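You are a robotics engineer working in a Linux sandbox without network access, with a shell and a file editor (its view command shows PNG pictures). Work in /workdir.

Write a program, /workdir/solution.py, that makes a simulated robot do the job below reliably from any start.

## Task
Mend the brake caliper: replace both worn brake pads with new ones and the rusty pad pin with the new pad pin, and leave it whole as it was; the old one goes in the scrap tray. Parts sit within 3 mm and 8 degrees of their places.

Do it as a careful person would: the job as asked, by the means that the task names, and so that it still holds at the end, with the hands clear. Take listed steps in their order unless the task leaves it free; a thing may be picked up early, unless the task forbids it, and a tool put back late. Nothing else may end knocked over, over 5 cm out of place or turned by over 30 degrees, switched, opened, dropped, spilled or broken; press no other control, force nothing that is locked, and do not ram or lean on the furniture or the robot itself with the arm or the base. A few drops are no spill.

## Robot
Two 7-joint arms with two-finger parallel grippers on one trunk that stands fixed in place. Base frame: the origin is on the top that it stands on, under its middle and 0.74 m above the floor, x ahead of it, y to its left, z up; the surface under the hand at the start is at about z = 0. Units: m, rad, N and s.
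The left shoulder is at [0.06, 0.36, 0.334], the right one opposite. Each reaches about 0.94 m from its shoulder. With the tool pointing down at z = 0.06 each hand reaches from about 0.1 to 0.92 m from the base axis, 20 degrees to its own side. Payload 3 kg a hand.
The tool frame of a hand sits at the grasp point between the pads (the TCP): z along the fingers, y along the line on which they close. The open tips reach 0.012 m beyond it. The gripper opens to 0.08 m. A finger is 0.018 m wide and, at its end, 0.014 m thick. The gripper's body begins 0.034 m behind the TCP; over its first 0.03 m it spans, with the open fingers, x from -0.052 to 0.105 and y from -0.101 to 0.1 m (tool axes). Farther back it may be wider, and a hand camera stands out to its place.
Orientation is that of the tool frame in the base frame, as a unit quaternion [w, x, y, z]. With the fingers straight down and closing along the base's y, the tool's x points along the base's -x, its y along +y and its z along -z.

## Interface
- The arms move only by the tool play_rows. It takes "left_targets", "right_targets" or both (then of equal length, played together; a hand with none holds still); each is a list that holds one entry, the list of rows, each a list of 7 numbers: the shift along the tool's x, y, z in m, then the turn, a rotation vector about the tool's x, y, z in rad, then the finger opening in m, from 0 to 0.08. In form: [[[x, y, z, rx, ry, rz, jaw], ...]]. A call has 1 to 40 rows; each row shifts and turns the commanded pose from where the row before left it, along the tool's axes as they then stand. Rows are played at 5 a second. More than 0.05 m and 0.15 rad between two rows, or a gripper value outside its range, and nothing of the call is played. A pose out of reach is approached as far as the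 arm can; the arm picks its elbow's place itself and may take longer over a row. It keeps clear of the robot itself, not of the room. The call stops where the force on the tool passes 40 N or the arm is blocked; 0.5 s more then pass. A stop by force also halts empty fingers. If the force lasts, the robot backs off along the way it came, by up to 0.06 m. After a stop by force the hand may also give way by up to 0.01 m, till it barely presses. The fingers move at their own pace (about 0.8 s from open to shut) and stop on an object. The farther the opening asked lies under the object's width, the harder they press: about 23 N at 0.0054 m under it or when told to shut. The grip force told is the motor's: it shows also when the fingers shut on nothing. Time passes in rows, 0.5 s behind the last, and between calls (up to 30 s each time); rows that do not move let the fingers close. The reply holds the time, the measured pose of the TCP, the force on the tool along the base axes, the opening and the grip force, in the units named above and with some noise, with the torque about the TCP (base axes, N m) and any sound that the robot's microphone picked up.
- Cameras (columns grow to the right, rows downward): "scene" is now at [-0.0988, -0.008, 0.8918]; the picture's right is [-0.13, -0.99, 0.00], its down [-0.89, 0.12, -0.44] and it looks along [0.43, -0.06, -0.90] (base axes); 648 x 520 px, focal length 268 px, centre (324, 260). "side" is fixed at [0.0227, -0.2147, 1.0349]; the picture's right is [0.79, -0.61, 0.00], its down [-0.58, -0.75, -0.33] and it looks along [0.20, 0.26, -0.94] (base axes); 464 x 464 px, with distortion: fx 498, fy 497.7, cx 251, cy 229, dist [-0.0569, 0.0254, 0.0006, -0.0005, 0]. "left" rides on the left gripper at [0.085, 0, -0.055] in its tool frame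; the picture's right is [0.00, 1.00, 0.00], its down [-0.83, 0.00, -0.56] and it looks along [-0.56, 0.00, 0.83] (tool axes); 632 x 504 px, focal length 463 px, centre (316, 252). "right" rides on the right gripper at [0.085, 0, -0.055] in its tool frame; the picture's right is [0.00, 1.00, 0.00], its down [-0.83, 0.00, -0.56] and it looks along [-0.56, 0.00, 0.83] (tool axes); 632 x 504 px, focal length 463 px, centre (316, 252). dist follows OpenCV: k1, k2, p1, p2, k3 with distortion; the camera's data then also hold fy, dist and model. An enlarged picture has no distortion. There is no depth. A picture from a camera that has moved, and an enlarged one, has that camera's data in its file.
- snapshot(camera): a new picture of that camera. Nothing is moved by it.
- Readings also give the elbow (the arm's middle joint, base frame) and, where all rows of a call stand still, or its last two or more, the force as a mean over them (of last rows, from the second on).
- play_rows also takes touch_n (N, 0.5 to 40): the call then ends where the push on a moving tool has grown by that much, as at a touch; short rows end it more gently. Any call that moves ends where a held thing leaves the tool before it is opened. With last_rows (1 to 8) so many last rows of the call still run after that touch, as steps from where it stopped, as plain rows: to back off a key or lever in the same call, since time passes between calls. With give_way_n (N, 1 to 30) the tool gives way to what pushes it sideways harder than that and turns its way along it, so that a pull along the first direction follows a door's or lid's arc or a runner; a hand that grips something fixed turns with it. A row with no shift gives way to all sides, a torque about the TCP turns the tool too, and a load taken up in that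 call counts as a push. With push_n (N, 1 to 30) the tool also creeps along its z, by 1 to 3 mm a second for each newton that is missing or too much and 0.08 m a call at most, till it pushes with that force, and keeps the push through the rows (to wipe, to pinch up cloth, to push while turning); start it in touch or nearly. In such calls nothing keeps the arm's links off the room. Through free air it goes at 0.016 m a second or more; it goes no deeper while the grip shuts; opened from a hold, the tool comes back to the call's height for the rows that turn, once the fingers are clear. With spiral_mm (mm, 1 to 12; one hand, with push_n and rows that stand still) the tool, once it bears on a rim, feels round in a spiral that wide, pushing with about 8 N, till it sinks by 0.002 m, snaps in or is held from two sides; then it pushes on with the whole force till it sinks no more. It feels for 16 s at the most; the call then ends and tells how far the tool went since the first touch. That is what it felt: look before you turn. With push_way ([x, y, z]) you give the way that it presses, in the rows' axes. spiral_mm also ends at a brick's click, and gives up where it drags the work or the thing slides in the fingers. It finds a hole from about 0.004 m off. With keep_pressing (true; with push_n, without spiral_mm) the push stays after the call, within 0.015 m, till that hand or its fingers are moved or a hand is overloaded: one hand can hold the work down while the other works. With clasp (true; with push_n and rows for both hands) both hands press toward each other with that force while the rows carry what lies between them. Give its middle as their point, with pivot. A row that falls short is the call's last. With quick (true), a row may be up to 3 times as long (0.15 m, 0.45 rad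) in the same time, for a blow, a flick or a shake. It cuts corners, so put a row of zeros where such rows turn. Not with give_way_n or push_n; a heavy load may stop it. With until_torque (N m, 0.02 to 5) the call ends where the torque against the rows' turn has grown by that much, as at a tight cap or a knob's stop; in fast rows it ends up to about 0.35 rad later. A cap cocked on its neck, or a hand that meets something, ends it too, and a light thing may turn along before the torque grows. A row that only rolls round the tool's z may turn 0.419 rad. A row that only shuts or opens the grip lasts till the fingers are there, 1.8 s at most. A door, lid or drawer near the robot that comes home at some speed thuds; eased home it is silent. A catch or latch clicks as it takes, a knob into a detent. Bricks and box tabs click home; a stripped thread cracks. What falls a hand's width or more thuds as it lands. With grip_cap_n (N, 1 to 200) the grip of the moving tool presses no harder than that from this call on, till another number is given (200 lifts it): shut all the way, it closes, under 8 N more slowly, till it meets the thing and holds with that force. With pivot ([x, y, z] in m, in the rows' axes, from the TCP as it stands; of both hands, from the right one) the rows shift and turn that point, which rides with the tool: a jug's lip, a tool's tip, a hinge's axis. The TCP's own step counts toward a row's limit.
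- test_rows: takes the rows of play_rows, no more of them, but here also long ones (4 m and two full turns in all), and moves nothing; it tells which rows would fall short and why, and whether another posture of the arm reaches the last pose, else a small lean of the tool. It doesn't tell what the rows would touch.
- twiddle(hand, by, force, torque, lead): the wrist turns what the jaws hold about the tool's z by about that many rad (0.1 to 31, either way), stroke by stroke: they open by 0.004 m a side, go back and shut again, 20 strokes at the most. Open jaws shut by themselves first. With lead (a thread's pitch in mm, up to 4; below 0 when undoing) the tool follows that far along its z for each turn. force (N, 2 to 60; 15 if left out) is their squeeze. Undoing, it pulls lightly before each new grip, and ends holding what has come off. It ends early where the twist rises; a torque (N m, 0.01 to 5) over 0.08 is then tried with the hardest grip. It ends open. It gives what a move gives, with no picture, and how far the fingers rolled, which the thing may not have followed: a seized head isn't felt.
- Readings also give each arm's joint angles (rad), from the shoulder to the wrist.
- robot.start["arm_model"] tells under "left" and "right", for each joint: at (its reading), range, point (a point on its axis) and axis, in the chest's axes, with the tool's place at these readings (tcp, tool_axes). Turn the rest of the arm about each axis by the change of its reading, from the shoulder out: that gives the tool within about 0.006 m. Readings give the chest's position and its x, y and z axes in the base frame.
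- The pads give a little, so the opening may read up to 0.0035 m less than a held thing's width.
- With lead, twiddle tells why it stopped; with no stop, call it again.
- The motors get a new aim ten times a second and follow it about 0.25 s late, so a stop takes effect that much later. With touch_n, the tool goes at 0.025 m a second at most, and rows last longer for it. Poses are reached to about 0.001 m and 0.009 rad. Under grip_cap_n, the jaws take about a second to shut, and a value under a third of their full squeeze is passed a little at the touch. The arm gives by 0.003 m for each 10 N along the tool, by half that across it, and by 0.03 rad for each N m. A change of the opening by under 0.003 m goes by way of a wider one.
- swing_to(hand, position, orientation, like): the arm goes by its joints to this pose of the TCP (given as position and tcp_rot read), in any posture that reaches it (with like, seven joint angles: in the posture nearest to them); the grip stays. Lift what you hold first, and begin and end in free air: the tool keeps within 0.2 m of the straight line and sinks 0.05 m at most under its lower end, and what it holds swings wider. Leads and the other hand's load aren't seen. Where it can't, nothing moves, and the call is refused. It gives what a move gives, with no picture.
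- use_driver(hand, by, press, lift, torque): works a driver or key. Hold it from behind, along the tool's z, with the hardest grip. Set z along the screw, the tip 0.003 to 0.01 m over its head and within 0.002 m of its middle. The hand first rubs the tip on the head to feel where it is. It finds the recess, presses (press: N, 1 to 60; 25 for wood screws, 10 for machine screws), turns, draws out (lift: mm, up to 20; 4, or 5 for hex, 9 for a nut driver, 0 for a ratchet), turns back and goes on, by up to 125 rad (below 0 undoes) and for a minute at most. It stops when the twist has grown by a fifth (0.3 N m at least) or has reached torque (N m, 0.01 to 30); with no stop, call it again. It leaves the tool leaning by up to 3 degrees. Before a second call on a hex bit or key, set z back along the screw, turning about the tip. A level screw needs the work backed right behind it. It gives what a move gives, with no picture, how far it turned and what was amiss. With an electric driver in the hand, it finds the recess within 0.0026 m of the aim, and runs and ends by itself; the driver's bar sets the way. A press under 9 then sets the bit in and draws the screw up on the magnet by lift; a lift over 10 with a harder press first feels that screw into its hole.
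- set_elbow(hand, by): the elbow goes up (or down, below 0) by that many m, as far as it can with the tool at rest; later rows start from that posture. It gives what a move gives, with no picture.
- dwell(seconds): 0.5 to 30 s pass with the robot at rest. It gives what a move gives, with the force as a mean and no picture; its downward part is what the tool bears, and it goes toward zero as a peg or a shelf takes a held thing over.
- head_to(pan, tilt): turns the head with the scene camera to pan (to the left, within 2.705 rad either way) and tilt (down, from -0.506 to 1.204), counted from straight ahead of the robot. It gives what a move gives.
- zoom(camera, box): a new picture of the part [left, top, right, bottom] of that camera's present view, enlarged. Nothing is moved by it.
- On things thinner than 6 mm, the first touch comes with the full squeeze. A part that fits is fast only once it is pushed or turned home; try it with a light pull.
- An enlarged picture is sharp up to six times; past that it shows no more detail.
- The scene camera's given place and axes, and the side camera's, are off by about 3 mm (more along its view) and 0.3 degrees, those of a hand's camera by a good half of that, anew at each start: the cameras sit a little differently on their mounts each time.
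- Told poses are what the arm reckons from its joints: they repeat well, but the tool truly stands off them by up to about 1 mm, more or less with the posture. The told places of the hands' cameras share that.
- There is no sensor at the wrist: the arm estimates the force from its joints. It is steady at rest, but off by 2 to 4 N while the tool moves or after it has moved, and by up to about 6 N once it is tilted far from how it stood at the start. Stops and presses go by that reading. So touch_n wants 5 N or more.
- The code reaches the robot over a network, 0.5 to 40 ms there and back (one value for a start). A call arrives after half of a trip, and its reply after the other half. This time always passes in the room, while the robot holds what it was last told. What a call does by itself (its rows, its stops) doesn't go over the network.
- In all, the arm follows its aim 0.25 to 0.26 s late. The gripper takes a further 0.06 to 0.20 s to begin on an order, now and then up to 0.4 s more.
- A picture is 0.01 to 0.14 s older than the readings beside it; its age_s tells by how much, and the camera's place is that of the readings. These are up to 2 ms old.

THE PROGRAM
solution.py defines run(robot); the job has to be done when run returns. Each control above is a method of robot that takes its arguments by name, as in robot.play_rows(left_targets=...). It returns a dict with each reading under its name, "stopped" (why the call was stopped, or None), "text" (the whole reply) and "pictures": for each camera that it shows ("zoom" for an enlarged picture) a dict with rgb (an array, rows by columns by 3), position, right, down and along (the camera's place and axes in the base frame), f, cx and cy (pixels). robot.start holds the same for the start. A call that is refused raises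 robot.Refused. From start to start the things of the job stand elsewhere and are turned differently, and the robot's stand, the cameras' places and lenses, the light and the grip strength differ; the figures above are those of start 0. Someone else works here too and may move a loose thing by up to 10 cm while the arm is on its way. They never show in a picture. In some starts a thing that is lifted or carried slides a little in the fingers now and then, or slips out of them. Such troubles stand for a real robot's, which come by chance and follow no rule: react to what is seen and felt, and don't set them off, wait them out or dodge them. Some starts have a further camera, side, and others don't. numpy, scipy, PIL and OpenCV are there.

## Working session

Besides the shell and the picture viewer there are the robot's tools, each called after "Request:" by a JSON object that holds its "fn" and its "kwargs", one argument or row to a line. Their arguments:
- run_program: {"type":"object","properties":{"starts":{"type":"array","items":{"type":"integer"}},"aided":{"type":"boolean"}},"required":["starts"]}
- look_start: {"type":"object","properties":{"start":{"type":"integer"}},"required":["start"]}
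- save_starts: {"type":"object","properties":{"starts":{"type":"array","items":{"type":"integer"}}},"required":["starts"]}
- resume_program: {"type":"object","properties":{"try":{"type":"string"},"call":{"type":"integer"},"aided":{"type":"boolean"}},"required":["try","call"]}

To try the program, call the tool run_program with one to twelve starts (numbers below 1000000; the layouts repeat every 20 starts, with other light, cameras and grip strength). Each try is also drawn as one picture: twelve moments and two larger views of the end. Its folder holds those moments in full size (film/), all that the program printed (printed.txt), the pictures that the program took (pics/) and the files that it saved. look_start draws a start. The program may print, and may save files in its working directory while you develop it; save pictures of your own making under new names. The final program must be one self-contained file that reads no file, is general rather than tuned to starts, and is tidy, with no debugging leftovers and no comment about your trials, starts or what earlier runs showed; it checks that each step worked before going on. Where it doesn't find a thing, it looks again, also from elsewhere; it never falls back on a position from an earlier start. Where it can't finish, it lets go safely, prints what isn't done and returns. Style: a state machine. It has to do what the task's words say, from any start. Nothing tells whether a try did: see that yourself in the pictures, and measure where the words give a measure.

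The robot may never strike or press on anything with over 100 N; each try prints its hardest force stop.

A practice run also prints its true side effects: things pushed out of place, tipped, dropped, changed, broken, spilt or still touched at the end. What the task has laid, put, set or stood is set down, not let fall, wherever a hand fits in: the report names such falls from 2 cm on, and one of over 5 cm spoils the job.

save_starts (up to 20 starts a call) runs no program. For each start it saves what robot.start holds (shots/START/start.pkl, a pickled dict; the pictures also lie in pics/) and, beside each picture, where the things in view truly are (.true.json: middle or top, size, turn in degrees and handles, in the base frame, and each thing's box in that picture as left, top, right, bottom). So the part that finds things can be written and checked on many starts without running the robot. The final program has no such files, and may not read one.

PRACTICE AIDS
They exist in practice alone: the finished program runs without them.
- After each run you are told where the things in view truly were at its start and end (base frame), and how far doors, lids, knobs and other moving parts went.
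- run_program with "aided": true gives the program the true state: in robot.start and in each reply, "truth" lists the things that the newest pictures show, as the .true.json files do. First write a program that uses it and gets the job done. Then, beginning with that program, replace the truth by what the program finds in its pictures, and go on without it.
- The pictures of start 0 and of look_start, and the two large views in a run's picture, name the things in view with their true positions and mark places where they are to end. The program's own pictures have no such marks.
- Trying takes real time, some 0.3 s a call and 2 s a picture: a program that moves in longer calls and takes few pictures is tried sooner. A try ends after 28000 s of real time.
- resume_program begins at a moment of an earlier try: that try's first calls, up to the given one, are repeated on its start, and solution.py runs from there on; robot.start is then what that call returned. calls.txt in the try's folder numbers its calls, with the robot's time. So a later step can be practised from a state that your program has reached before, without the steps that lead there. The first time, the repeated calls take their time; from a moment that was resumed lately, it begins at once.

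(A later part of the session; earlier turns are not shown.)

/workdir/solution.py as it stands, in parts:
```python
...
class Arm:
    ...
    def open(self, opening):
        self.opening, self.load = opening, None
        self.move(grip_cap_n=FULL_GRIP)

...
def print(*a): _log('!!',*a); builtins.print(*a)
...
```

View /workdir/dev/out.png

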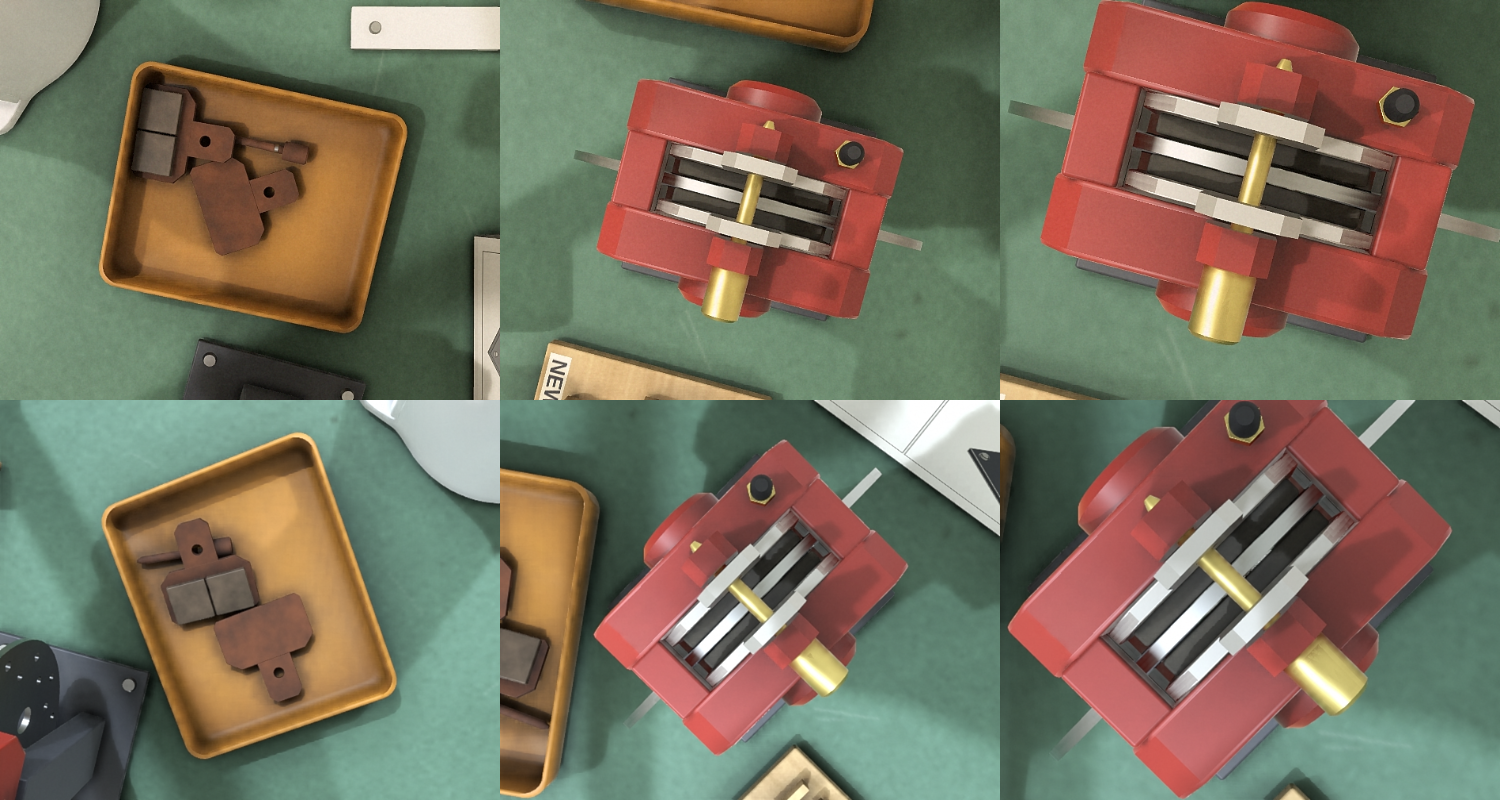

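```bash
cd /workdir && cat src/*.py > solution.py && python3 -c "import solution" && awk 'length>120' solution.py; python3 dev/unused.py; grep -c "harness\|truth\|pickle" solution.py; cp solution.py tmp/solution_060.py; md5sum solution.py
```

```text
unused ['_', '__init__', '__post_init__', 'approach', 'choose', 'drag', 'draw_out', 'fit_pad', 'fit_pin', 'give_up', 'grasp', 'inspect', 'leave', 'scrap', 'search', 'survey', 'take_stock']
undefined []
0
fc047952fda223ae708f899d0c9c075b  solution.py
```

Request:
{"fn": "run_program", "kwargs": {
  "starts": [161,162,163,164,165,166,167,168,169,170]
}}

```text
start 161: the program ran to its end; ended at 385 s after 319 calls; force stops 0; side effects: none; picture: runs/060_start161/film.png
truly, at the start (base frame, m): new brake pad middle [0.185, -0.202, 0.044], turned -71.0 degrees; new brake pad middle [0.169, -0.154, 0.044], turned -71.0 degrees; new pad pin middle [0.118, -0.199, 0.027], turned 54.0 degrees; worn brake pad middle [0.283, -0.097, 0.168], turned -105.0 degrees; worn brake pad middle [0.287, -0.083, 0.168], turned 75.0 degrees; rusty pad pin middle [0.283, -0.096, 0.181], turned -105.0 degrees; scrap tray top [0.319, 0.064, 0.004], turned -88.0 degrees; brake leaflet middle [0.566, -0.204, 0.133], turned -102.0 degrees
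truly, at the end (base frame, m): new brake pad middle [0.287, -0.083, 0.168], turned 75.0 degrees; new brake pad middle [0.283, -0.097, 0.168], turned -105.0 degrees; new pad pin middle [0.283, -0.096, 0.181], turned -18.0 degrees; worn brake pad middle [0.278, 0.088, 0.009], turned -10.0 degrees; worn brake pad middle [0.357, 0.041, 0.009], turned 92.0 degrees; rusty pad pin middle [0.317, 0.099, 0.009], turned 10.0 degrees; scrap tray top [0.319, 0.064, 0.004], turned -88.0 degrees
DRAW_OUT, the new pin: it slipped out of the fingers
Done: the new pads and the new pin are in the caliper, the old ones in the scrap tray.

start 162: the program ran to its end; ended at 341 s after 274 calls; force stops 0; side effects: none; picture: runs/060_start162/film.png
truly, at the start (base frame, m): new brake pad middle [0.261, -0.184, 0.044], turned -110.0 degrees; new brake pad middle [0.278, -0.137, 0.044], turned -110.0 degrees; new pad pin middle [0.21, -0.14, 0.027], turned 15.0 degrees; worn brake pad middle [0.283, 0.003, 0.168], turned -105.0 degrees; worn brake pad middle [0.287, 0.017, 0.168], turned 75.0 degrees; rusty pad pin middle [0.283, 0.004, 0.181], turned -105.0 degrees; scrap tray top [0.242, 0.179, 0.004], turned -96.0 degrees; brake leaflet middle [0.49, -0.024, 0.133], turned -85.0 degrees
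truly, at the end (base frame, m): new brake pad middle [0.283, 0.004, 0.168], turned -105.0 degrees; new brake pad middle [0.286, 0.016, 0.168], turned 75.0 degrees; new pad pin middle [0.283, 0.004, 0.181], turned -30.0 degrees; worn brake pad middle [0.202, 0.157, 0.009], turned 178.0 degrees; worn brake pad middle [0.277, 0.149, 0.009], turned 84.0 degrees; rusty pad pin middle [0.246, 0.213, 0.009], turned 61.0 degrees; scrap tray top [0.242, 0.179, 0.004], turned -96.0 degrees
Done: the new pads and the new pin are in the caliper, the old ones in the scrap tray.

start 163: the program ran to its end; ended at 392 s after 308 calls; force stops 0; side effects: none; picture: runs/060_start163/film.png
truly, at the start (base frame, m): new brake pad middle [0.19, -0.114, 0.044], turned -105.0 degrees; new brake pad middle [0.203, -0.066, 0.044], turned -105.0 degrees; new pad pin middle [0.136, -0.075, 0.027], turned 25.0 degrees; worn brake pad middle [0.233, 0.053, 0.168], turned -105.0 degrees; worn brake pad middle [0.237, 0.067, 0.168], turned 75.0 degrees; rusty pad pin middle [0.233, 0.054, 0.181], turned -105.0 degrees; scrap tray top [0.225, 0.222, 0.004], turned -102.0 degrees; brake leaflet middle [0.483, -0.004, 0.133], turned -87.0 degrees
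truly, at the end (base frame, m): new brake pad middle [0.233, 0.053, 0.168], turned -105.0 degrees; new brake pad middle [0.237, 0.066, 0.168], turned 75.0 degrees; new pad pin middle [0.233, 0.054, 0.181], turned -40.0 degrees; worn brake pad middle [0.225, 0.222, 0.009], turned 45.0 degrees; worn brake pad middle [0.186, 0.259, 0.014], turned -10.0 degrees; rusty pad pin middle [0.232, 0.258, 0.009], turned -59.0 degrees; scrap tray top [0.225, 0.222, 0.004], turned -102.0 degrees
Done: the new pads and the new pin are in the caliper, the old ones in the scrap tray.

start 164: the program ran to its end; ended at 419 s after 355 calls; force stops 0; side effects: none; picture: runs/060_start164/film.png
truly, at the start (base frame, m): new brake pad middle [0.269, -0.255, 0.044], turned -124.0 degrees; new brake pad middle [0.297, -0.213, 0.044], turned -124.0 degrees; new pad pin middle [0.23, -0.2, 0.027], turned 1.0 degrees; worn brake pad middle [0.283, -0.047, 0.168], turned -105.0 degrees; worn brake pad middle [0.287, -0.033, 0.168], turned 75.0 degrees; rusty pad pin middle [0.283, -0.046, 0.181], turned -105.0 degrees; scrap tray top [0.234, 0.148, 0.004], turned -74.0 degrees; brake leaflet middle [0.496, -0.126, 0.133], turned -92.0 degrees
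truly, at the end (base frame, m): new brake pad middle [0.284, -0.046, 0.168], turned -105.0 degrees; new brake pad middle [0.286, -0.034, 0.168], turned 75.0 degrees; new pad pin middle [0.283, -0.046, 0.181], turned -32.0 degrees; worn brake pad middle [0.274, 0.138, 0.009], turned 16.0 degrees; worn brake pad middle [0.191, 0.161, 0.012], turned 107.0 degrees; rusty pad pin middle [0.223, 0.186, 0.009], turned 72.0 degrees; scrap tray top [0.235, 0.15, 0.004], turned -74.0 degrees
DRAW_OUT, the first worn pad: it slipped out of the fingers
SCRAP, the first worn pad: it has slid in the fingers
Done: the new pads and the new pin are in the caliper, the old ones in the scrap tray.

start 165: the program ran to its end; ended at 388 s after 286 calls; force stops 0; side effects: none; picture: runs/060_start165/film.png
truly, at the start (base frame, m): new brake pad middle [0.351, -0.189, 0.044], turned -100.0 degrees; new brake pad middle [0.359, -0.14, 0.044], turned -100.0 degrees; new pad pin middle [0.293, -0.155, 0.027], turned 26.0 degrees; worn brake pad middle [0.233, 0.003, 0.168], turned -105.0 degrees; worn brake pad middle [0.237, 0.017, 0.168], turned 75.0 degrees; rusty pad pin middle [0.233, 0.004, 0.181], turned -105.0 degrees; scrap tray top [0.296, 0.157, 0.004], turned -101.0 degrees; brake leaflet middle [0.565, -0.014, 0.133], turned -85.0 degrees
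truly, at the end (base frame, m): new brake pad middle [0.233, 0.004, 0.168], turned -105.0 degrees; new brake pad middle [0.237, 0.017, 0.168], turned 75.0 degrees; new pad pin middle [0.233, 0.004, 0.181], turned -52.0 degrees; worn brake pad middle [0.336, 0.174, 0.009], turned -33.0 degrees; worn brake pad middle [0.263, 0.186, 0.009], turned 80.0 degrees; rusty pad pin middle [0.288, 0.123, 0.009], turned -5.0 degrees; scrap tray top [0.296, 0.157, 0.004], turned -101.0 degrees
Done: the new pads and the new pin are in the caliper, the old ones in the scrap tray.

start 166: the program ran to its end; ended at 695 s after 555 calls; force stops 0; side effects: none; picture: runs/060_start166/film.png
truly, at the start (base frame, m): new brake pad middle [0.339, -0.261, 0.044], turned -78.0 degrees; new brake pad middle [0.329, -0.212, 0.044], turned -78.0 degrees; new pad pin middle [0.273, -0.252, 0.027], turned 49.0 degrees; worn brake pad middle [0.283, -0.097, 0.168], turned -105.0 degrees; worn brake pad middle [0.287, -0.083, 0.168], turned 75.0 degrees; rusty pad pin middle [0.283, -0.096, 0.181], turned -105.0 degrees; scrap tray top [0.311, 0.089, 0.004], turned -109.0 degrees; brake leaflet middle [0.564, -0.166, 0.133], turned -89.0 degrees
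truly, at the end (base frame, m): new brake pad middle [0.283, -0.096, 0.168], turned -105.0 degrees; new brake pad middle [0.287, -0.084, 0.168], turned 75.0 degrees; new pad pin middle [0.283, -0.096, 0.181], turned -24.0 degrees; worn brake pad middle [0.282, 0.123, 0.009], turned -30.0 degrees; worn brake pad middle [0.34, 0.052, 0.009], turned 72.0 degrees; rusty pad pin middle [0.322, 0.125, 0.009], turned -122.0 degrees; scrap tray top [0.311, 0.089, 0.004], turned -109.0 degrees
FIT_PAD, the second new pad: it slipped out of the fingers
Done: the new pads and the new pin are in the caliper, the old ones in the scrap tray.

start 167: the program ran to its end; ended at 355 s after 302 calls; force stops 0; side effects: none; picture: runs/060_start167/film.png
truly, at the start (base frame, m): new brake pad middle [0.355, -0.262, 0.044], turned -64.0 degrees; new brake pad middle [0.333, -0.217, 0.044], turned -64.0 degrees; new pad pin middle [0.288, -0.268, 0.027], turned 63.0 degrees; worn brake pad middle [0.283, -0.097, 0.168], turned -105.0 degrees; worn brake pad middle [0.287, -0.083, 0.168], turned 75.0 degrees; rusty pad pin middle [0.283, -0.096, 0.181], turned -105.0 degrees; scrap tray top [0.277, 0.069, 0.004], turned -89.0 degrees
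truly, at the end (base frame, m): new brake pad middle [0.287, -0.083, 0.168], turned 75.0 degrees; new brake pad middle [0.283, -0.096, 0.168], turned -105.0 degrees; new pad pin middle [0.283, -0.096, 0.181], turned -170.0 degrees; worn brake pad middle [0.314, 0.04, 0.009], turned 92.0 degrees; worn brake pad middle [0.236, 0.091, 0.009], turned 0.0 degrees; rusty pad pin middle [0.275, 0.121, 0.009], turned 113.0 degrees; scrap tray top [0.277, 0.069, 0.004], turned -89.0 degrees
Done: the new pads and the new pin are in the caliper, the old ones in the scrap tray.

start 168: the program ran to its end; ended at 377 s after 280 calls; force stops 0; side effects: none; picture: runs/060_start168/film.png
truly, at the start (base frame, m): new brake pad middle [0.229, -0.105, 0.044], turned -109.0 degrees; new brake pad middle [0.245, -0.058, 0.044], turned -109.0 degrees; new pad pin middle [0.177, -0.063, 0.027], turned 21.0 degrees; worn brake pad middle [0.283, 0.053, 0.168], turned -105.0 degrees; worn brake pad middle [0.287, 0.067, 0.168], turned 75.0 degrees; rusty pad pin middle [0.283, 0.054, 0.181], turned -105.0 degrees; scrap tray top [0.359, 0.227, 0.004], turned -99.0 degrees; brake leaflet middle [0.598, -0.023, 0.133], turned -81.0 degrees
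truly, at the end (base frame, m): new brake pad middle [0.284, 0.054, 0.168], turned -105.0 degrees; new brake pad middle [0.287, 0.067, 0.168], turned 75.0 degrees; new pad pin middle [0.283, 0.054, 0.181], turned -34.0 degrees; worn brake pad middle [0.392, 0.196, 0.009], turned 81.0 degrees; worn brake pad middle [0.317, 0.207, 0.009], turned 81.0 degrees; rusty pad pin middle [0.362, 0.26, 0.009], turned 70.0 degrees; scrap tray top [0.359, 0.227, 0.004], turned -99.0 degrees
Done: the new pads and the new pin are in the caliper, the old ones in the scrap tray.

start 169: the program ran to its end; ended at 375 s after 279 calls; force stops 0; side effects: none; picture: runs/060_start169/film.png
truly, at the start (base frame, m): new brake pad middle [0.215, -0.123, 0.044], turned -105.0 degrees; new brake pad middle [0.228, -0.075, 0.044], turned -105.0 degrees; new pad pin middle [0.16, -0.084, 0.027], turned 26.0 degrees; worn brake pad middle [0.283, 0.053, 0.168], turned -105.0 degrees; worn brake pad middle [0.287, 0.067, 0.168], turned 75.0 degrees; rusty pad pin middle [0.283, 0.054, 0.181], turned -105.0 degrees; scrap tray top [0.166, 0.194, 0.004], turned -72.0 degrees; brake leaflet middle [0.531, -0.029, 0.133], turned -103.0 degrees
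truly, at the end (base frame, m): new brake pad middle [0.284, 0.054, 0.168], turned -105.0 degrees; new brake pad middle [0.287, 0.067, 0.168], turned 75.0 degrees; new pad pin middle [0.283, 0.054, 0.181], turned -138.0 degrees; worn brake pad middle [0.121, 0.21, 0.009], turned -86.0 degrees; worn brake pad middle [0.138, 0.158, 0.011], turned 108.0 degrees; rusty pad pin middle [0.157, 0.224, 0.009], turned -162.0 degrees; scrap tray top [0.166, 0.194, 0.004], turned -72.0 degrees
Done: the new pads and the new pin are in the caliper, the old ones in the scrap tray.

start 170: the program ran to its end; ended at 330 s after 274 calls; force stops 0; side effects: none; picture: runs/060_start170/film.png
truly, at the start (base frame, m): new brake pad middle [0.312, -0.253, 0.044], turned -111.0 degrees; new brake pad middle [0.329, -0.207, 0.044], turned -111.0 degrees; new pad pin middle [0.261, -0.209, 0.027], turned 15.0 degrees; worn brake pad middle [0.283, -0.047, 0.168], turned -105.0 degrees; worn brake pad middle [0.287, -0.033, 0.168], turned 75.0 degrees; rusty pad pin middle [0.283, -0.046, 0.181], turned -105.0 degrees; scrap tray top [0.237, 0.166, 0.004], turned -114.0 degrees; brake leaflet middle [0.599, -0.121, 0.133], turned -87.0 degrees
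truly, at the end (base frame, m): new brake pad middle [0.283, -0.046, 0.168], turned -105.0 degrees; new brake pad middle [0.287, -0.033, 0.168], turned 75.0 degrees; new pad pin middle [0.283, -0.046, 0.181], turned -17.0 degrees; worn brake pad middle [0.262, 0.128, 0.009], turned 65.0 degrees; worn brake pad middle [0.193, 0.159, 0.009], turned 150.0 degrees; rusty pad pin middle [0.251, 0.198, 0.009], turned 49.0 degrees; scrap tray top [0.237, 0.166, 0.004], turned -114.0 degrees
Done: the new pads and the new pin are in the caliper, the old ones in the scrap tray.
```

Request:
{"fn": "run_program", "kwargs": {
  "starts": [171,172,173,174,175,176,177,178,179,180]
}}

```text
start 171: the program ran to its end; ended at 588 s after 435 calls; force stops 0; side effects: none; picture: runs/061_start171/film.png
truly, at the start (base frame, m): new brake pad middle [0.168, -0.064, 0.044], turned -105.0 degrees; new brake pad middle [0.181, -0.016, 0.044], turned -105.0 degrees; new pad pin middle [0.114, -0.026, 0.027], turned 21.0 degrees; worn brake pad middle [0.283, 0.053, 0.168], turned -105.0 degrees; worn brake pad middle [0.287, 0.067, 0.168], turned 75.0 degrees; rusty pad pin middle [0.283, 0.054, 0.181], turned -105.0 degrees; scrap tray top [0.192, 0.198, 0.004], turned -70.0 degrees; brake leaflet middle [0.481, -0.048, 0.133], turned -96.0 degrees
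truly, at the end (base frame, m): new brake pad middle [0.283, 0.053, 0.168], turned -105.0 degrees; new brake pad middle [0.286, 0.067, 0.168], turned 75.0 degrees; new pad pin middle [0.283, 0.054, 0.181], turned -11.0 degrees; worn brake pad middle [0.218, 0.231, 0.009], turned 19.0 degrees; worn brake pad middle [0.165, 0.161, 0.013], turned 109.0 degrees; rusty pad pin middle [0.161, 0.187, 0.009], turned 47.0 degrees; scrap tray top [0.192, 0.198, 0.004], turned -70.0 degrees
DRAW_OUT, the rusty pin: it slipped out of the fingers
APPROACH, the rusty pin: it does not lie as it seemed to
GRASP, the rusty pin: the fingers did not close on it as they should
APPROACH, the rusty pin: it does not lie as it seemed to
Done: the new pads and the new pin are in the caliper, the old ones in the scrap tray.

start 172: the program ran to its end; ended at 484 s after 428 calls; force stops 0; side effects: none; picture: runs/061_start172/film.png
truly, at the start (base frame, m): new brake pad middle [0.255, -0.153, 0.044], turned -124.0 degrees; new brake pad middle [0.283, -0.112, 0.044], turned -124.0 degrees; new pad pin middle [0.216, -0.098, 0.027], turned 1.0 degrees; worn brake pad middle [0.283, 0.053, 0.168], turned -105.0 degrees; worn brake pad middle [0.287, 0.067, 0.168], turned 75.0 degrees; rusty pad pin middle [0.283, 0.054, 0.181], turned -105.0 degrees; scrap tray top [0.24, 0.222, 0.004], turned -69.0 degrees; brake leaflet middle [0.501, 0.05, 0.133], turned -84.0 degrees
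truly, at the end (base frame, m): new brake pad middle [0.283, 0.053, 0.168], turned -105.0 degrees; new brake pad middle [0.286, 0.067, 0.168], turned 75.0 degrees; new pad pin middle [0.283, 0.054, 0.181], turned -13.0 degrees; worn brake pad middle [0.283, 0.213, 0.009], turned 20.0 degrees; worn brake pad middle [0.197, 0.205, 0.009], turned 11.0 degrees; rusty pad pin middle [0.214, 0.259, 0.009], turned 143.0 degrees; scrap tray top [0.24, 0.222, 0.004], turned -69.0 degrees
DRAW_OUT, the rusty pin: it slipped out of the fingers
DRAW_OUT, the new pin: it slipped out of the fingers
FIT_PIN, the new pin: its tip missed the bore
Done: the new pads and the new pin are in the caliper, the old ones in the scrap tray.

start 173: the program ran to its end; ended at 384 s after 309 calls; force stops 0; side effects: none; picture: runs/061_start173/film.png
truly, at the start (base frame, m): new brake pad middle [0.348, -0.205, 0.044], turned -68.0 degrees; new brake pad middle [0.329, -0.159, 0.044], turned -68.0 degrees; new pad pin middle [0.281, -0.206, 0.027], turned 59.0 degrees; worn brake pad middle [0.283, -0.047, 0.168], turned -105.0 degrees; worn brake pad middle [0.287, -0.033, 0.168], turned 75.0 degrees; rusty pad pin middle [0.283, -0.046, 0.181], turned -105.0 degrees; scrap tray top [0.295, 0.118, 0.004], turned -86.0 degrees; brake leaflet middle [0.555, -0.061, 0.133], turned -97.0 degrees
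truly, at the end (base frame, m): new brake pad middle [0.284, -0.046, 0.168], turned -105.0 degrees; new brake pad middle [0.287, -0.034, 0.168], turned 75.0 degrees; new pad pin middle [0.283, -0.046, 0.181], turned -12.0 degrees; worn brake pad middle [0.335, 0.094, 0.009], turned 94.0 degrees; worn brake pad middle [0.251, 0.138, 0.009], turned 99.0 degrees; rusty pad pin middle [0.297, 0.169, 0.009], turned 86.0 degrees; scrap tray top [0.295, 0.118, 0.004], turned -86.0 degrees
Done: the new pads and the new pin are in the caliper, the old ones in the scrap tray.

start 174: the program ran to its end; ended at 625 s after 468 calls; force stops 0; side effects: none; picture: runs/061_start174/film.png
truly, at the start (base frame, m): new brake pad middle [0.173, -0.075, 0.044], turned -113.0 degrees; new brake pad middle [0.193, -0.029, 0.044], turned -113.0 degrees; new pad pin middle [0.124, -0.029, 0.027], turned 18.0 degrees; worn brake pad middle [0.233, 0.103, 0.168], turned -105.0 degrees; worn brake pad middle [0.237, 0.117, 0.168], turned 75.0 degrees; rusty pad pin middle [0.233, 0.104, 0.181], turned -105.0 degrees; scrap tray top [0.31, 0.263, 0.004], turned -94.0 degrees; brake leaflet middle [0.541, 0.064, 0.133], turned -83.0 degrees; scrap tray middle [0.31, 0.263, 0.015], turned -94.0 degrees
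truly, at the end (base frame, m): new brake pad middle [0.233, 0.103, 0.168], turned -105.0 degrees; new brake pad middle [0.236, 0.116, 0.168], turned 75.0 degrees; new pad pin middle [0.233, 0.104, 0.181], turned -16.0 degrees; worn brake pad middle [0.273, 0.29, 0.009], turned -4.0 degrees; worn brake pad middle [0.345, 0.237, 0.009], turned -20.0 degrees; rusty pad pin middle [0.316, 0.299, 0.009], turned -60.0 degrees; scrap tray top [0.31, 0.263, 0.004], turned -94.0 degrees
DRAW_OUT, the first worn pad: it slipped out of the fingers
SCRAP, the second worn pad: it has slid in the fingers
DRAW_OUT, the first new pad: it slipped out of the fingers
Done: the new pads and the new pin are in the caliper, the old ones in the scrap tray.

start 175: the program ran to its end; ended at 347 s after 274 calls; force stops 0; side effects: none; picture: runs/061_start175/film.png
truly, at the start (base frame, m): new brake pad middle [0.209, -0.15, 0.044], turned -97.0 degrees; new brake pad middle [0.215, -0.101, 0.044], turned -97.0 degrees; new pad pin middle [0.15, -0.119, 0.027], turned 33.0 degrees; worn brake pad middle [0.233, 0.003, 0.168], turned -105.0 degrees; worn brake pad middle [0.237, 0.017, 0.168], turned 75.0 degrees; rusty pad pin middle [0.233, 0.004, 0.181], turned -105.0 degrees; scrap tray top [0.207, 0.195, 0.004], turned -58.0 degrees; brake leaflet middle [0.516, 0.008, 0.133], turned -91.0 degrees
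truly, at the end (base frame, m): new brake pad middle [0.233, 0.004, 0.168], turned -105.0 degrees; new brake pad middle [0.236, 0.016, 0.168], turned 75.0 degrees; new pad pin middle [0.233, 0.004, 0.181], turned -23.0 degrees; worn brake pad middle [0.252, 0.194, 0.009], turned 122.0 degrees; worn brake pad middle [0.174, 0.175, 0.009], turned 20.0 degrees; rusty pad pin middle [0.188, 0.22, 0.009], turned 81.0 degrees; scrap tray top [0.207, 0.195, 0.004], turned -58.0 degrees
Done: the new pads and the new pin are in the caliper, the old ones in the scrap tray.

start 176: the program ran to its end; ended at 340 s after 275 calls; force stops 0; side effects: none; picture: runs/061_start176/film.png
truly, at the start (base frame, m): new brake pad middle [0.379, -0.218, 0.044], turned -89.0 degrees; new brake pad middle [0.378, -0.168, 0.044], turned -89.0 degrees; new pad pin middle [0.316, -0.195, 0.027], turned 36.0 degrees; worn brake pad middle [0.283, -0.047, 0.168], turned -105.0 degrees; worn brake pad middle [0.287, -0.033, 0.168], turned 75.0 degrees; rusty pad pin middle [0.283, -0.046, 0.181], turned -105.0 degrees; scrap tray top [0.237, 0.163, 0.004], turned -64.0 degrees; brake leaflet middle [0.596, -0.07, 0.133], turned -85.0 degrees
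truly, at the end (base frame, m): new brake pad middle [0.283, -0.047, 0.168], turned -105.0 degrees; new brake pad middle [0.287, -0.033, 0.168], turned 75.0 degrees; new pad pin middle [0.283, -0.046, 0.181], turned 160.0 degrees; worn brake pad middle [0.214, 0.123, 0.009], turned 116.0 degrees; worn brake pad middle [0.282, 0.157, 0.009], turned 20.0 degrees; rusty pad pin middle [0.222, 0.195, 0.009], turned 69.0 degrees; scrap tray top [0.237, 0.163, 0.004], turned -64.0 degrees
Done: the new pads and the new pin are in the caliper, the old ones in the scrap tray.

start 177: the program ran to its end; ended at 367 s after 294 calls; force stops 0; side effects: none; picture: runs/061_start177/film.png
truly, at the start (base frame, m): new brake pad middle [0.191, -0.144, 0.044], turned -100.0 degrees; new brake pad middle [0.2, -0.095, 0.044], turned -100.0 degrees; new pad pin middle [0.133, -0.11, 0.027], turned 30.0 degrees; worn brake pad middle [0.233, 0.003, 0.168], turned -105.0 degrees; worn brake pad middle [0.237, 0.017, 0.168], turned 75.0 degrees; rusty pad pin middle [0.233, 0.004, 0.181], turned -105.0 degrees; scrap tray top [0.197, 0.201, 0.004], turned -66.0 degrees; brake leaflet middle [0.53, -0.047, 0.133], turned -89.0 degrees
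truly, at the end (base frame, m): new brake pad middle [0.233, 0.004, 0.168], turned -105.0 degrees; new brake pad middle [0.237, 0.017, 0.168], turned 75.0 degrees; new pad pin middle [0.233, 0.004, 0.181], turned -31.0 degrees; worn brake pad middle [0.242, 0.192, 0.009], turned 114.0 degrees; worn brake pad middle [0.17, 0.163, 0.009], turned 11.0 degrees; rusty pad pin middle [0.181, 0.235, 0.009], turned 23.0 degrees; scrap tray top [0.197, 0.2, 0.004], turned -66.0 degrees
FIT_PAD, the second new pad: it caught on its way into the caliper
Done: the new pads and the new pin are in the caliper, the old ones in the scrap tray.

start 178: the program ran to its end; ended at 361 s after 275 calls; force stops 0; side effects: none; picture: runs/061_start178/film.png
truly, at the start (base frame, m): new brake pad middle [0.269, -0.214, 0.044], turned -112.0 degrees; new brake pad middle [0.288, -0.168, 0.044], turned -112.0 degrees; new pad pin middle [0.219, -0.169, 0.027], turned 13.0 degrees; worn brake pad middle [0.233, 0.003, 0.168], turned -105.0 degrees; worn brake pad middle [0.237, 0.017, 0.168], turned 75.0 degrees; rusty pad pin middle [0.233, 0.004, 0.181], turned -105.0 degrees; scrap tray top [0.166, 0.183, 0.004], turned -90.0 degrees; brake leaflet middle [0.497, -0.055, 0.133], turned -87.0 degrees
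truly, at the end (base frame, m): new brake pad middle [0.233, 0.004, 0.168], turned -105.0 degrees; new brake pad middle [0.237, 0.016, 0.168], turned 75.0 degrees; new pad pin middle [0.233, 0.004, 0.181], turned -42.0 degrees; worn brake pad middle [0.204, 0.156, 0.009], turned 91.0 degrees; worn brake pad middle [0.125, 0.159, 0.009], turned -4.0 degrees; rusty pad pin middle [0.165, 0.218, 0.009], turned -90.0 degrees; scrap tray top [0.166, 0.183, 0.004], turned -90.0 degrees
Done: the new pads and the new pin are in the caliper, the old ones in the scrap tray.

start 179: the program ran to its end; ended at 341 s after 274 calls; force stops 0; side effects: none; picture: runs/061_start179/film.png
truly, at the start (base frame, m): new brake pad middle [0.377, -0.101, 0.044], turned -86.0 degrees; new brake pad middle [0.374, -0.051, 0.044], turned -86.0 degrees; new pad pin middle [0.313, -0.081, 0.027], turned 43.0 degrees; worn brake pad middle [0.283, 0.053, 0.168], turned -105.0 degrees; worn brake pad middle [0.287, 0.067, 0.168], turned 75.0 degrees; rusty pad pin middle [0.283, 0.054, 0.181], turned -105.0 degrees; scrap tray top [0.308, 0.222, 0.004], turned -112.0 degrees; brake leaflet middle [0.607, 0.023, 0.133], turned -94.0 degrees
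truly, at the end (base frame, m): new brake pad middle [0.283, 0.054, 0.168], turned -105.0 degrees; new brake pad middle [0.287, 0.067, 0.168], turned 75.0 degrees; new pad pin middle [0.283, 0.054, 0.181], turned -61.0 degrees; worn brake pad middle [0.351, 0.231, 0.009], turned 68.0 degrees; worn brake pad middle [0.264, 0.216, 0.009], turned 68.0 degrees; rusty pad pin middle [0.321, 0.257, 0.009], turned 90.0 degrees; scrap tray top [0.309, 0.224, 0.004], turned -112.0 degrees
Done: the new pads and the new pin are in the caliper, the old ones in the scrap tray.

start 180: the program ran to its end; ended at 533 s after 394 calls; force stops 0; side effects: none; picture: runs/061_start180/film.png
truly, at the start (base frame, m): new brake pad middle [0.229, -0.221, 0.044], turned -68.0 degrees; new brake pad middle [0.211, -0.175, 0.044], turned -68.0 degrees; new pad pin middle [0.162, -0.223, 0.027], turned 57.0 degrees; worn brake pad middle [0.233, -0.047, 0.168], turned -105.0 degrees; worn brake pad middle [0.237, -0.033, 0.168], turned 75.0 degrees; rusty pad pin middle [0.233, -0.046, 0.181], turned -105.0 degrees; scrap tray top [0.188, 0.125, 0.004], turned -80.0 degrees; brake leaflet middle [0.452, -0.155, 0.133], turned -97.0 degrees
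truly, at the end (base frame, m): new brake pad middle [0.234, -0.046, 0.168], turned -105.0 degrees; new brake pad middle [0.237, -0.033, 0.168], turned 75.0 degrees; new pad pin middle [0.233, -0.046, 0.181], turned 166.0 degrees; worn brake pad middle [0.145, 0.142, 0.009], turned 10.0 degrees; worn brake pad middle [0.227, 0.129, 0.009], turned 99.0 degrees; rusty pad pin middle [0.181, 0.159, 0.009], turned 28.0 degrees; scrap tray top [0.188, 0.125, 0.004], turned -80.0 degrees
SCRAP, the first worn pad: it has slid in the fingers
DRAW_OUT, the new pin: it slipped out of the fingers
Done: the new pads and the new pin are in the caliper, the old ones in the scrap tray.
```

```bash
cd /workdir && md5sum solution.py tmp/solution_060.py && wc -l solution.py && python -c "import ast;ast.parse(open('solution.py').read());print('ok')" && grep -nE "open\(|imwrite|imread|truth|pickle|start [0-9]+" solution.py | head; ls runs | tail -22
```

```text
fc047952fda223ae708f899d0c9c075b  solution.py
fc047952fda223ae708f899d0c9c075b  tmp/solution_060.py
2016 solution.py
ok
939:    def open(self, opening):
974:            self.open(opening)
1738:        self.arm.open(plan.opening)
1882:            arm.open(self.plan.opening)
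2000:            arm.open(self.plan.opening)
059_start154
059_start156
060_start161
060_start162
060_start163
060_start164
060_start165
060_start166
060_start167
060_start168
060_start169
060_start170
061_start171
061_start172
061_start173
061_start174
061_start175
061_start176
061_start177
061_start178
061_start179
061_start180
```

View /workdir/runs/061_start180/film.png

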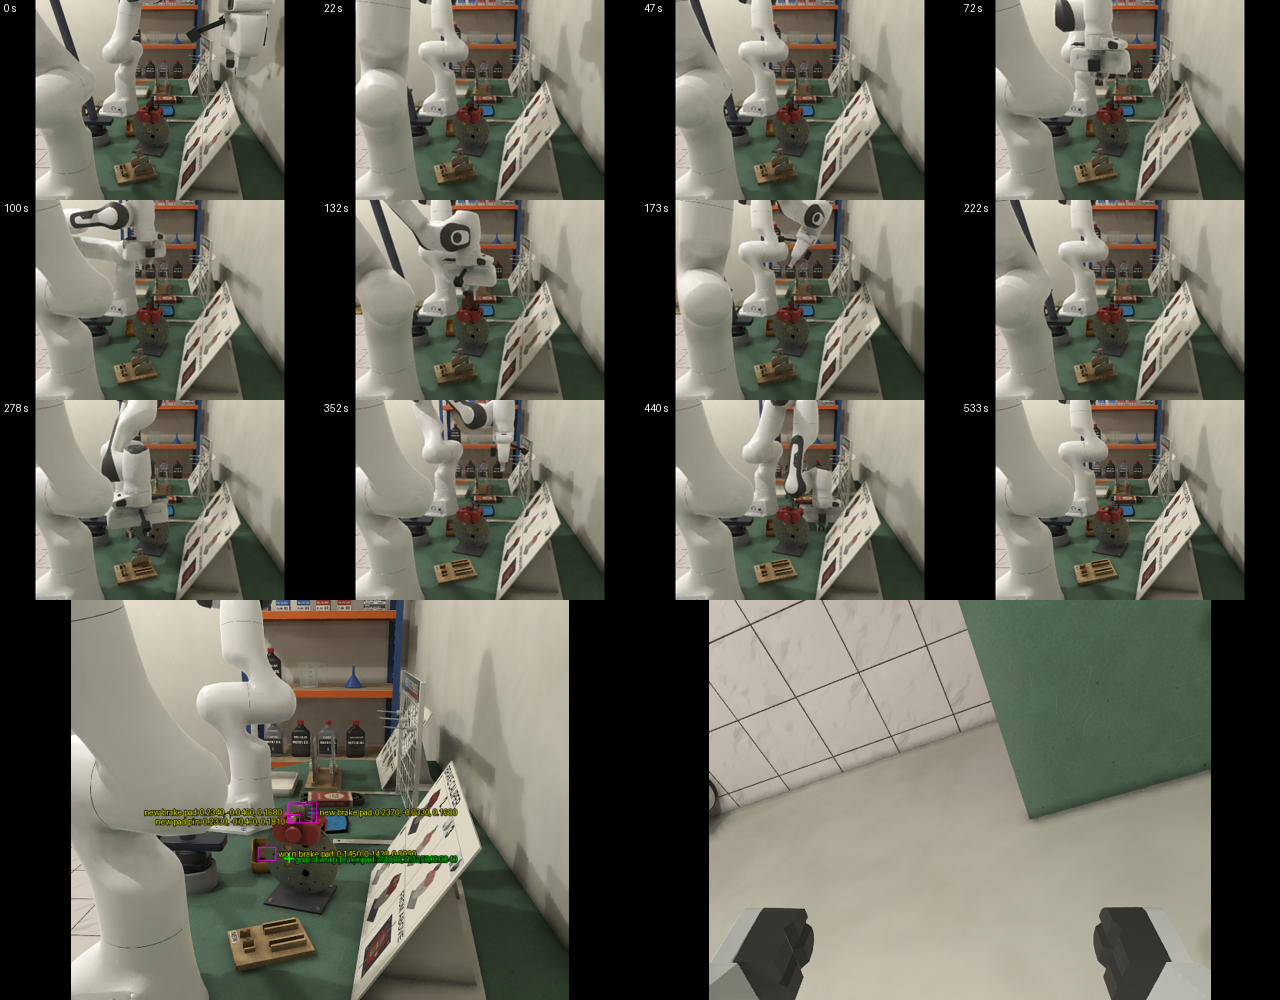

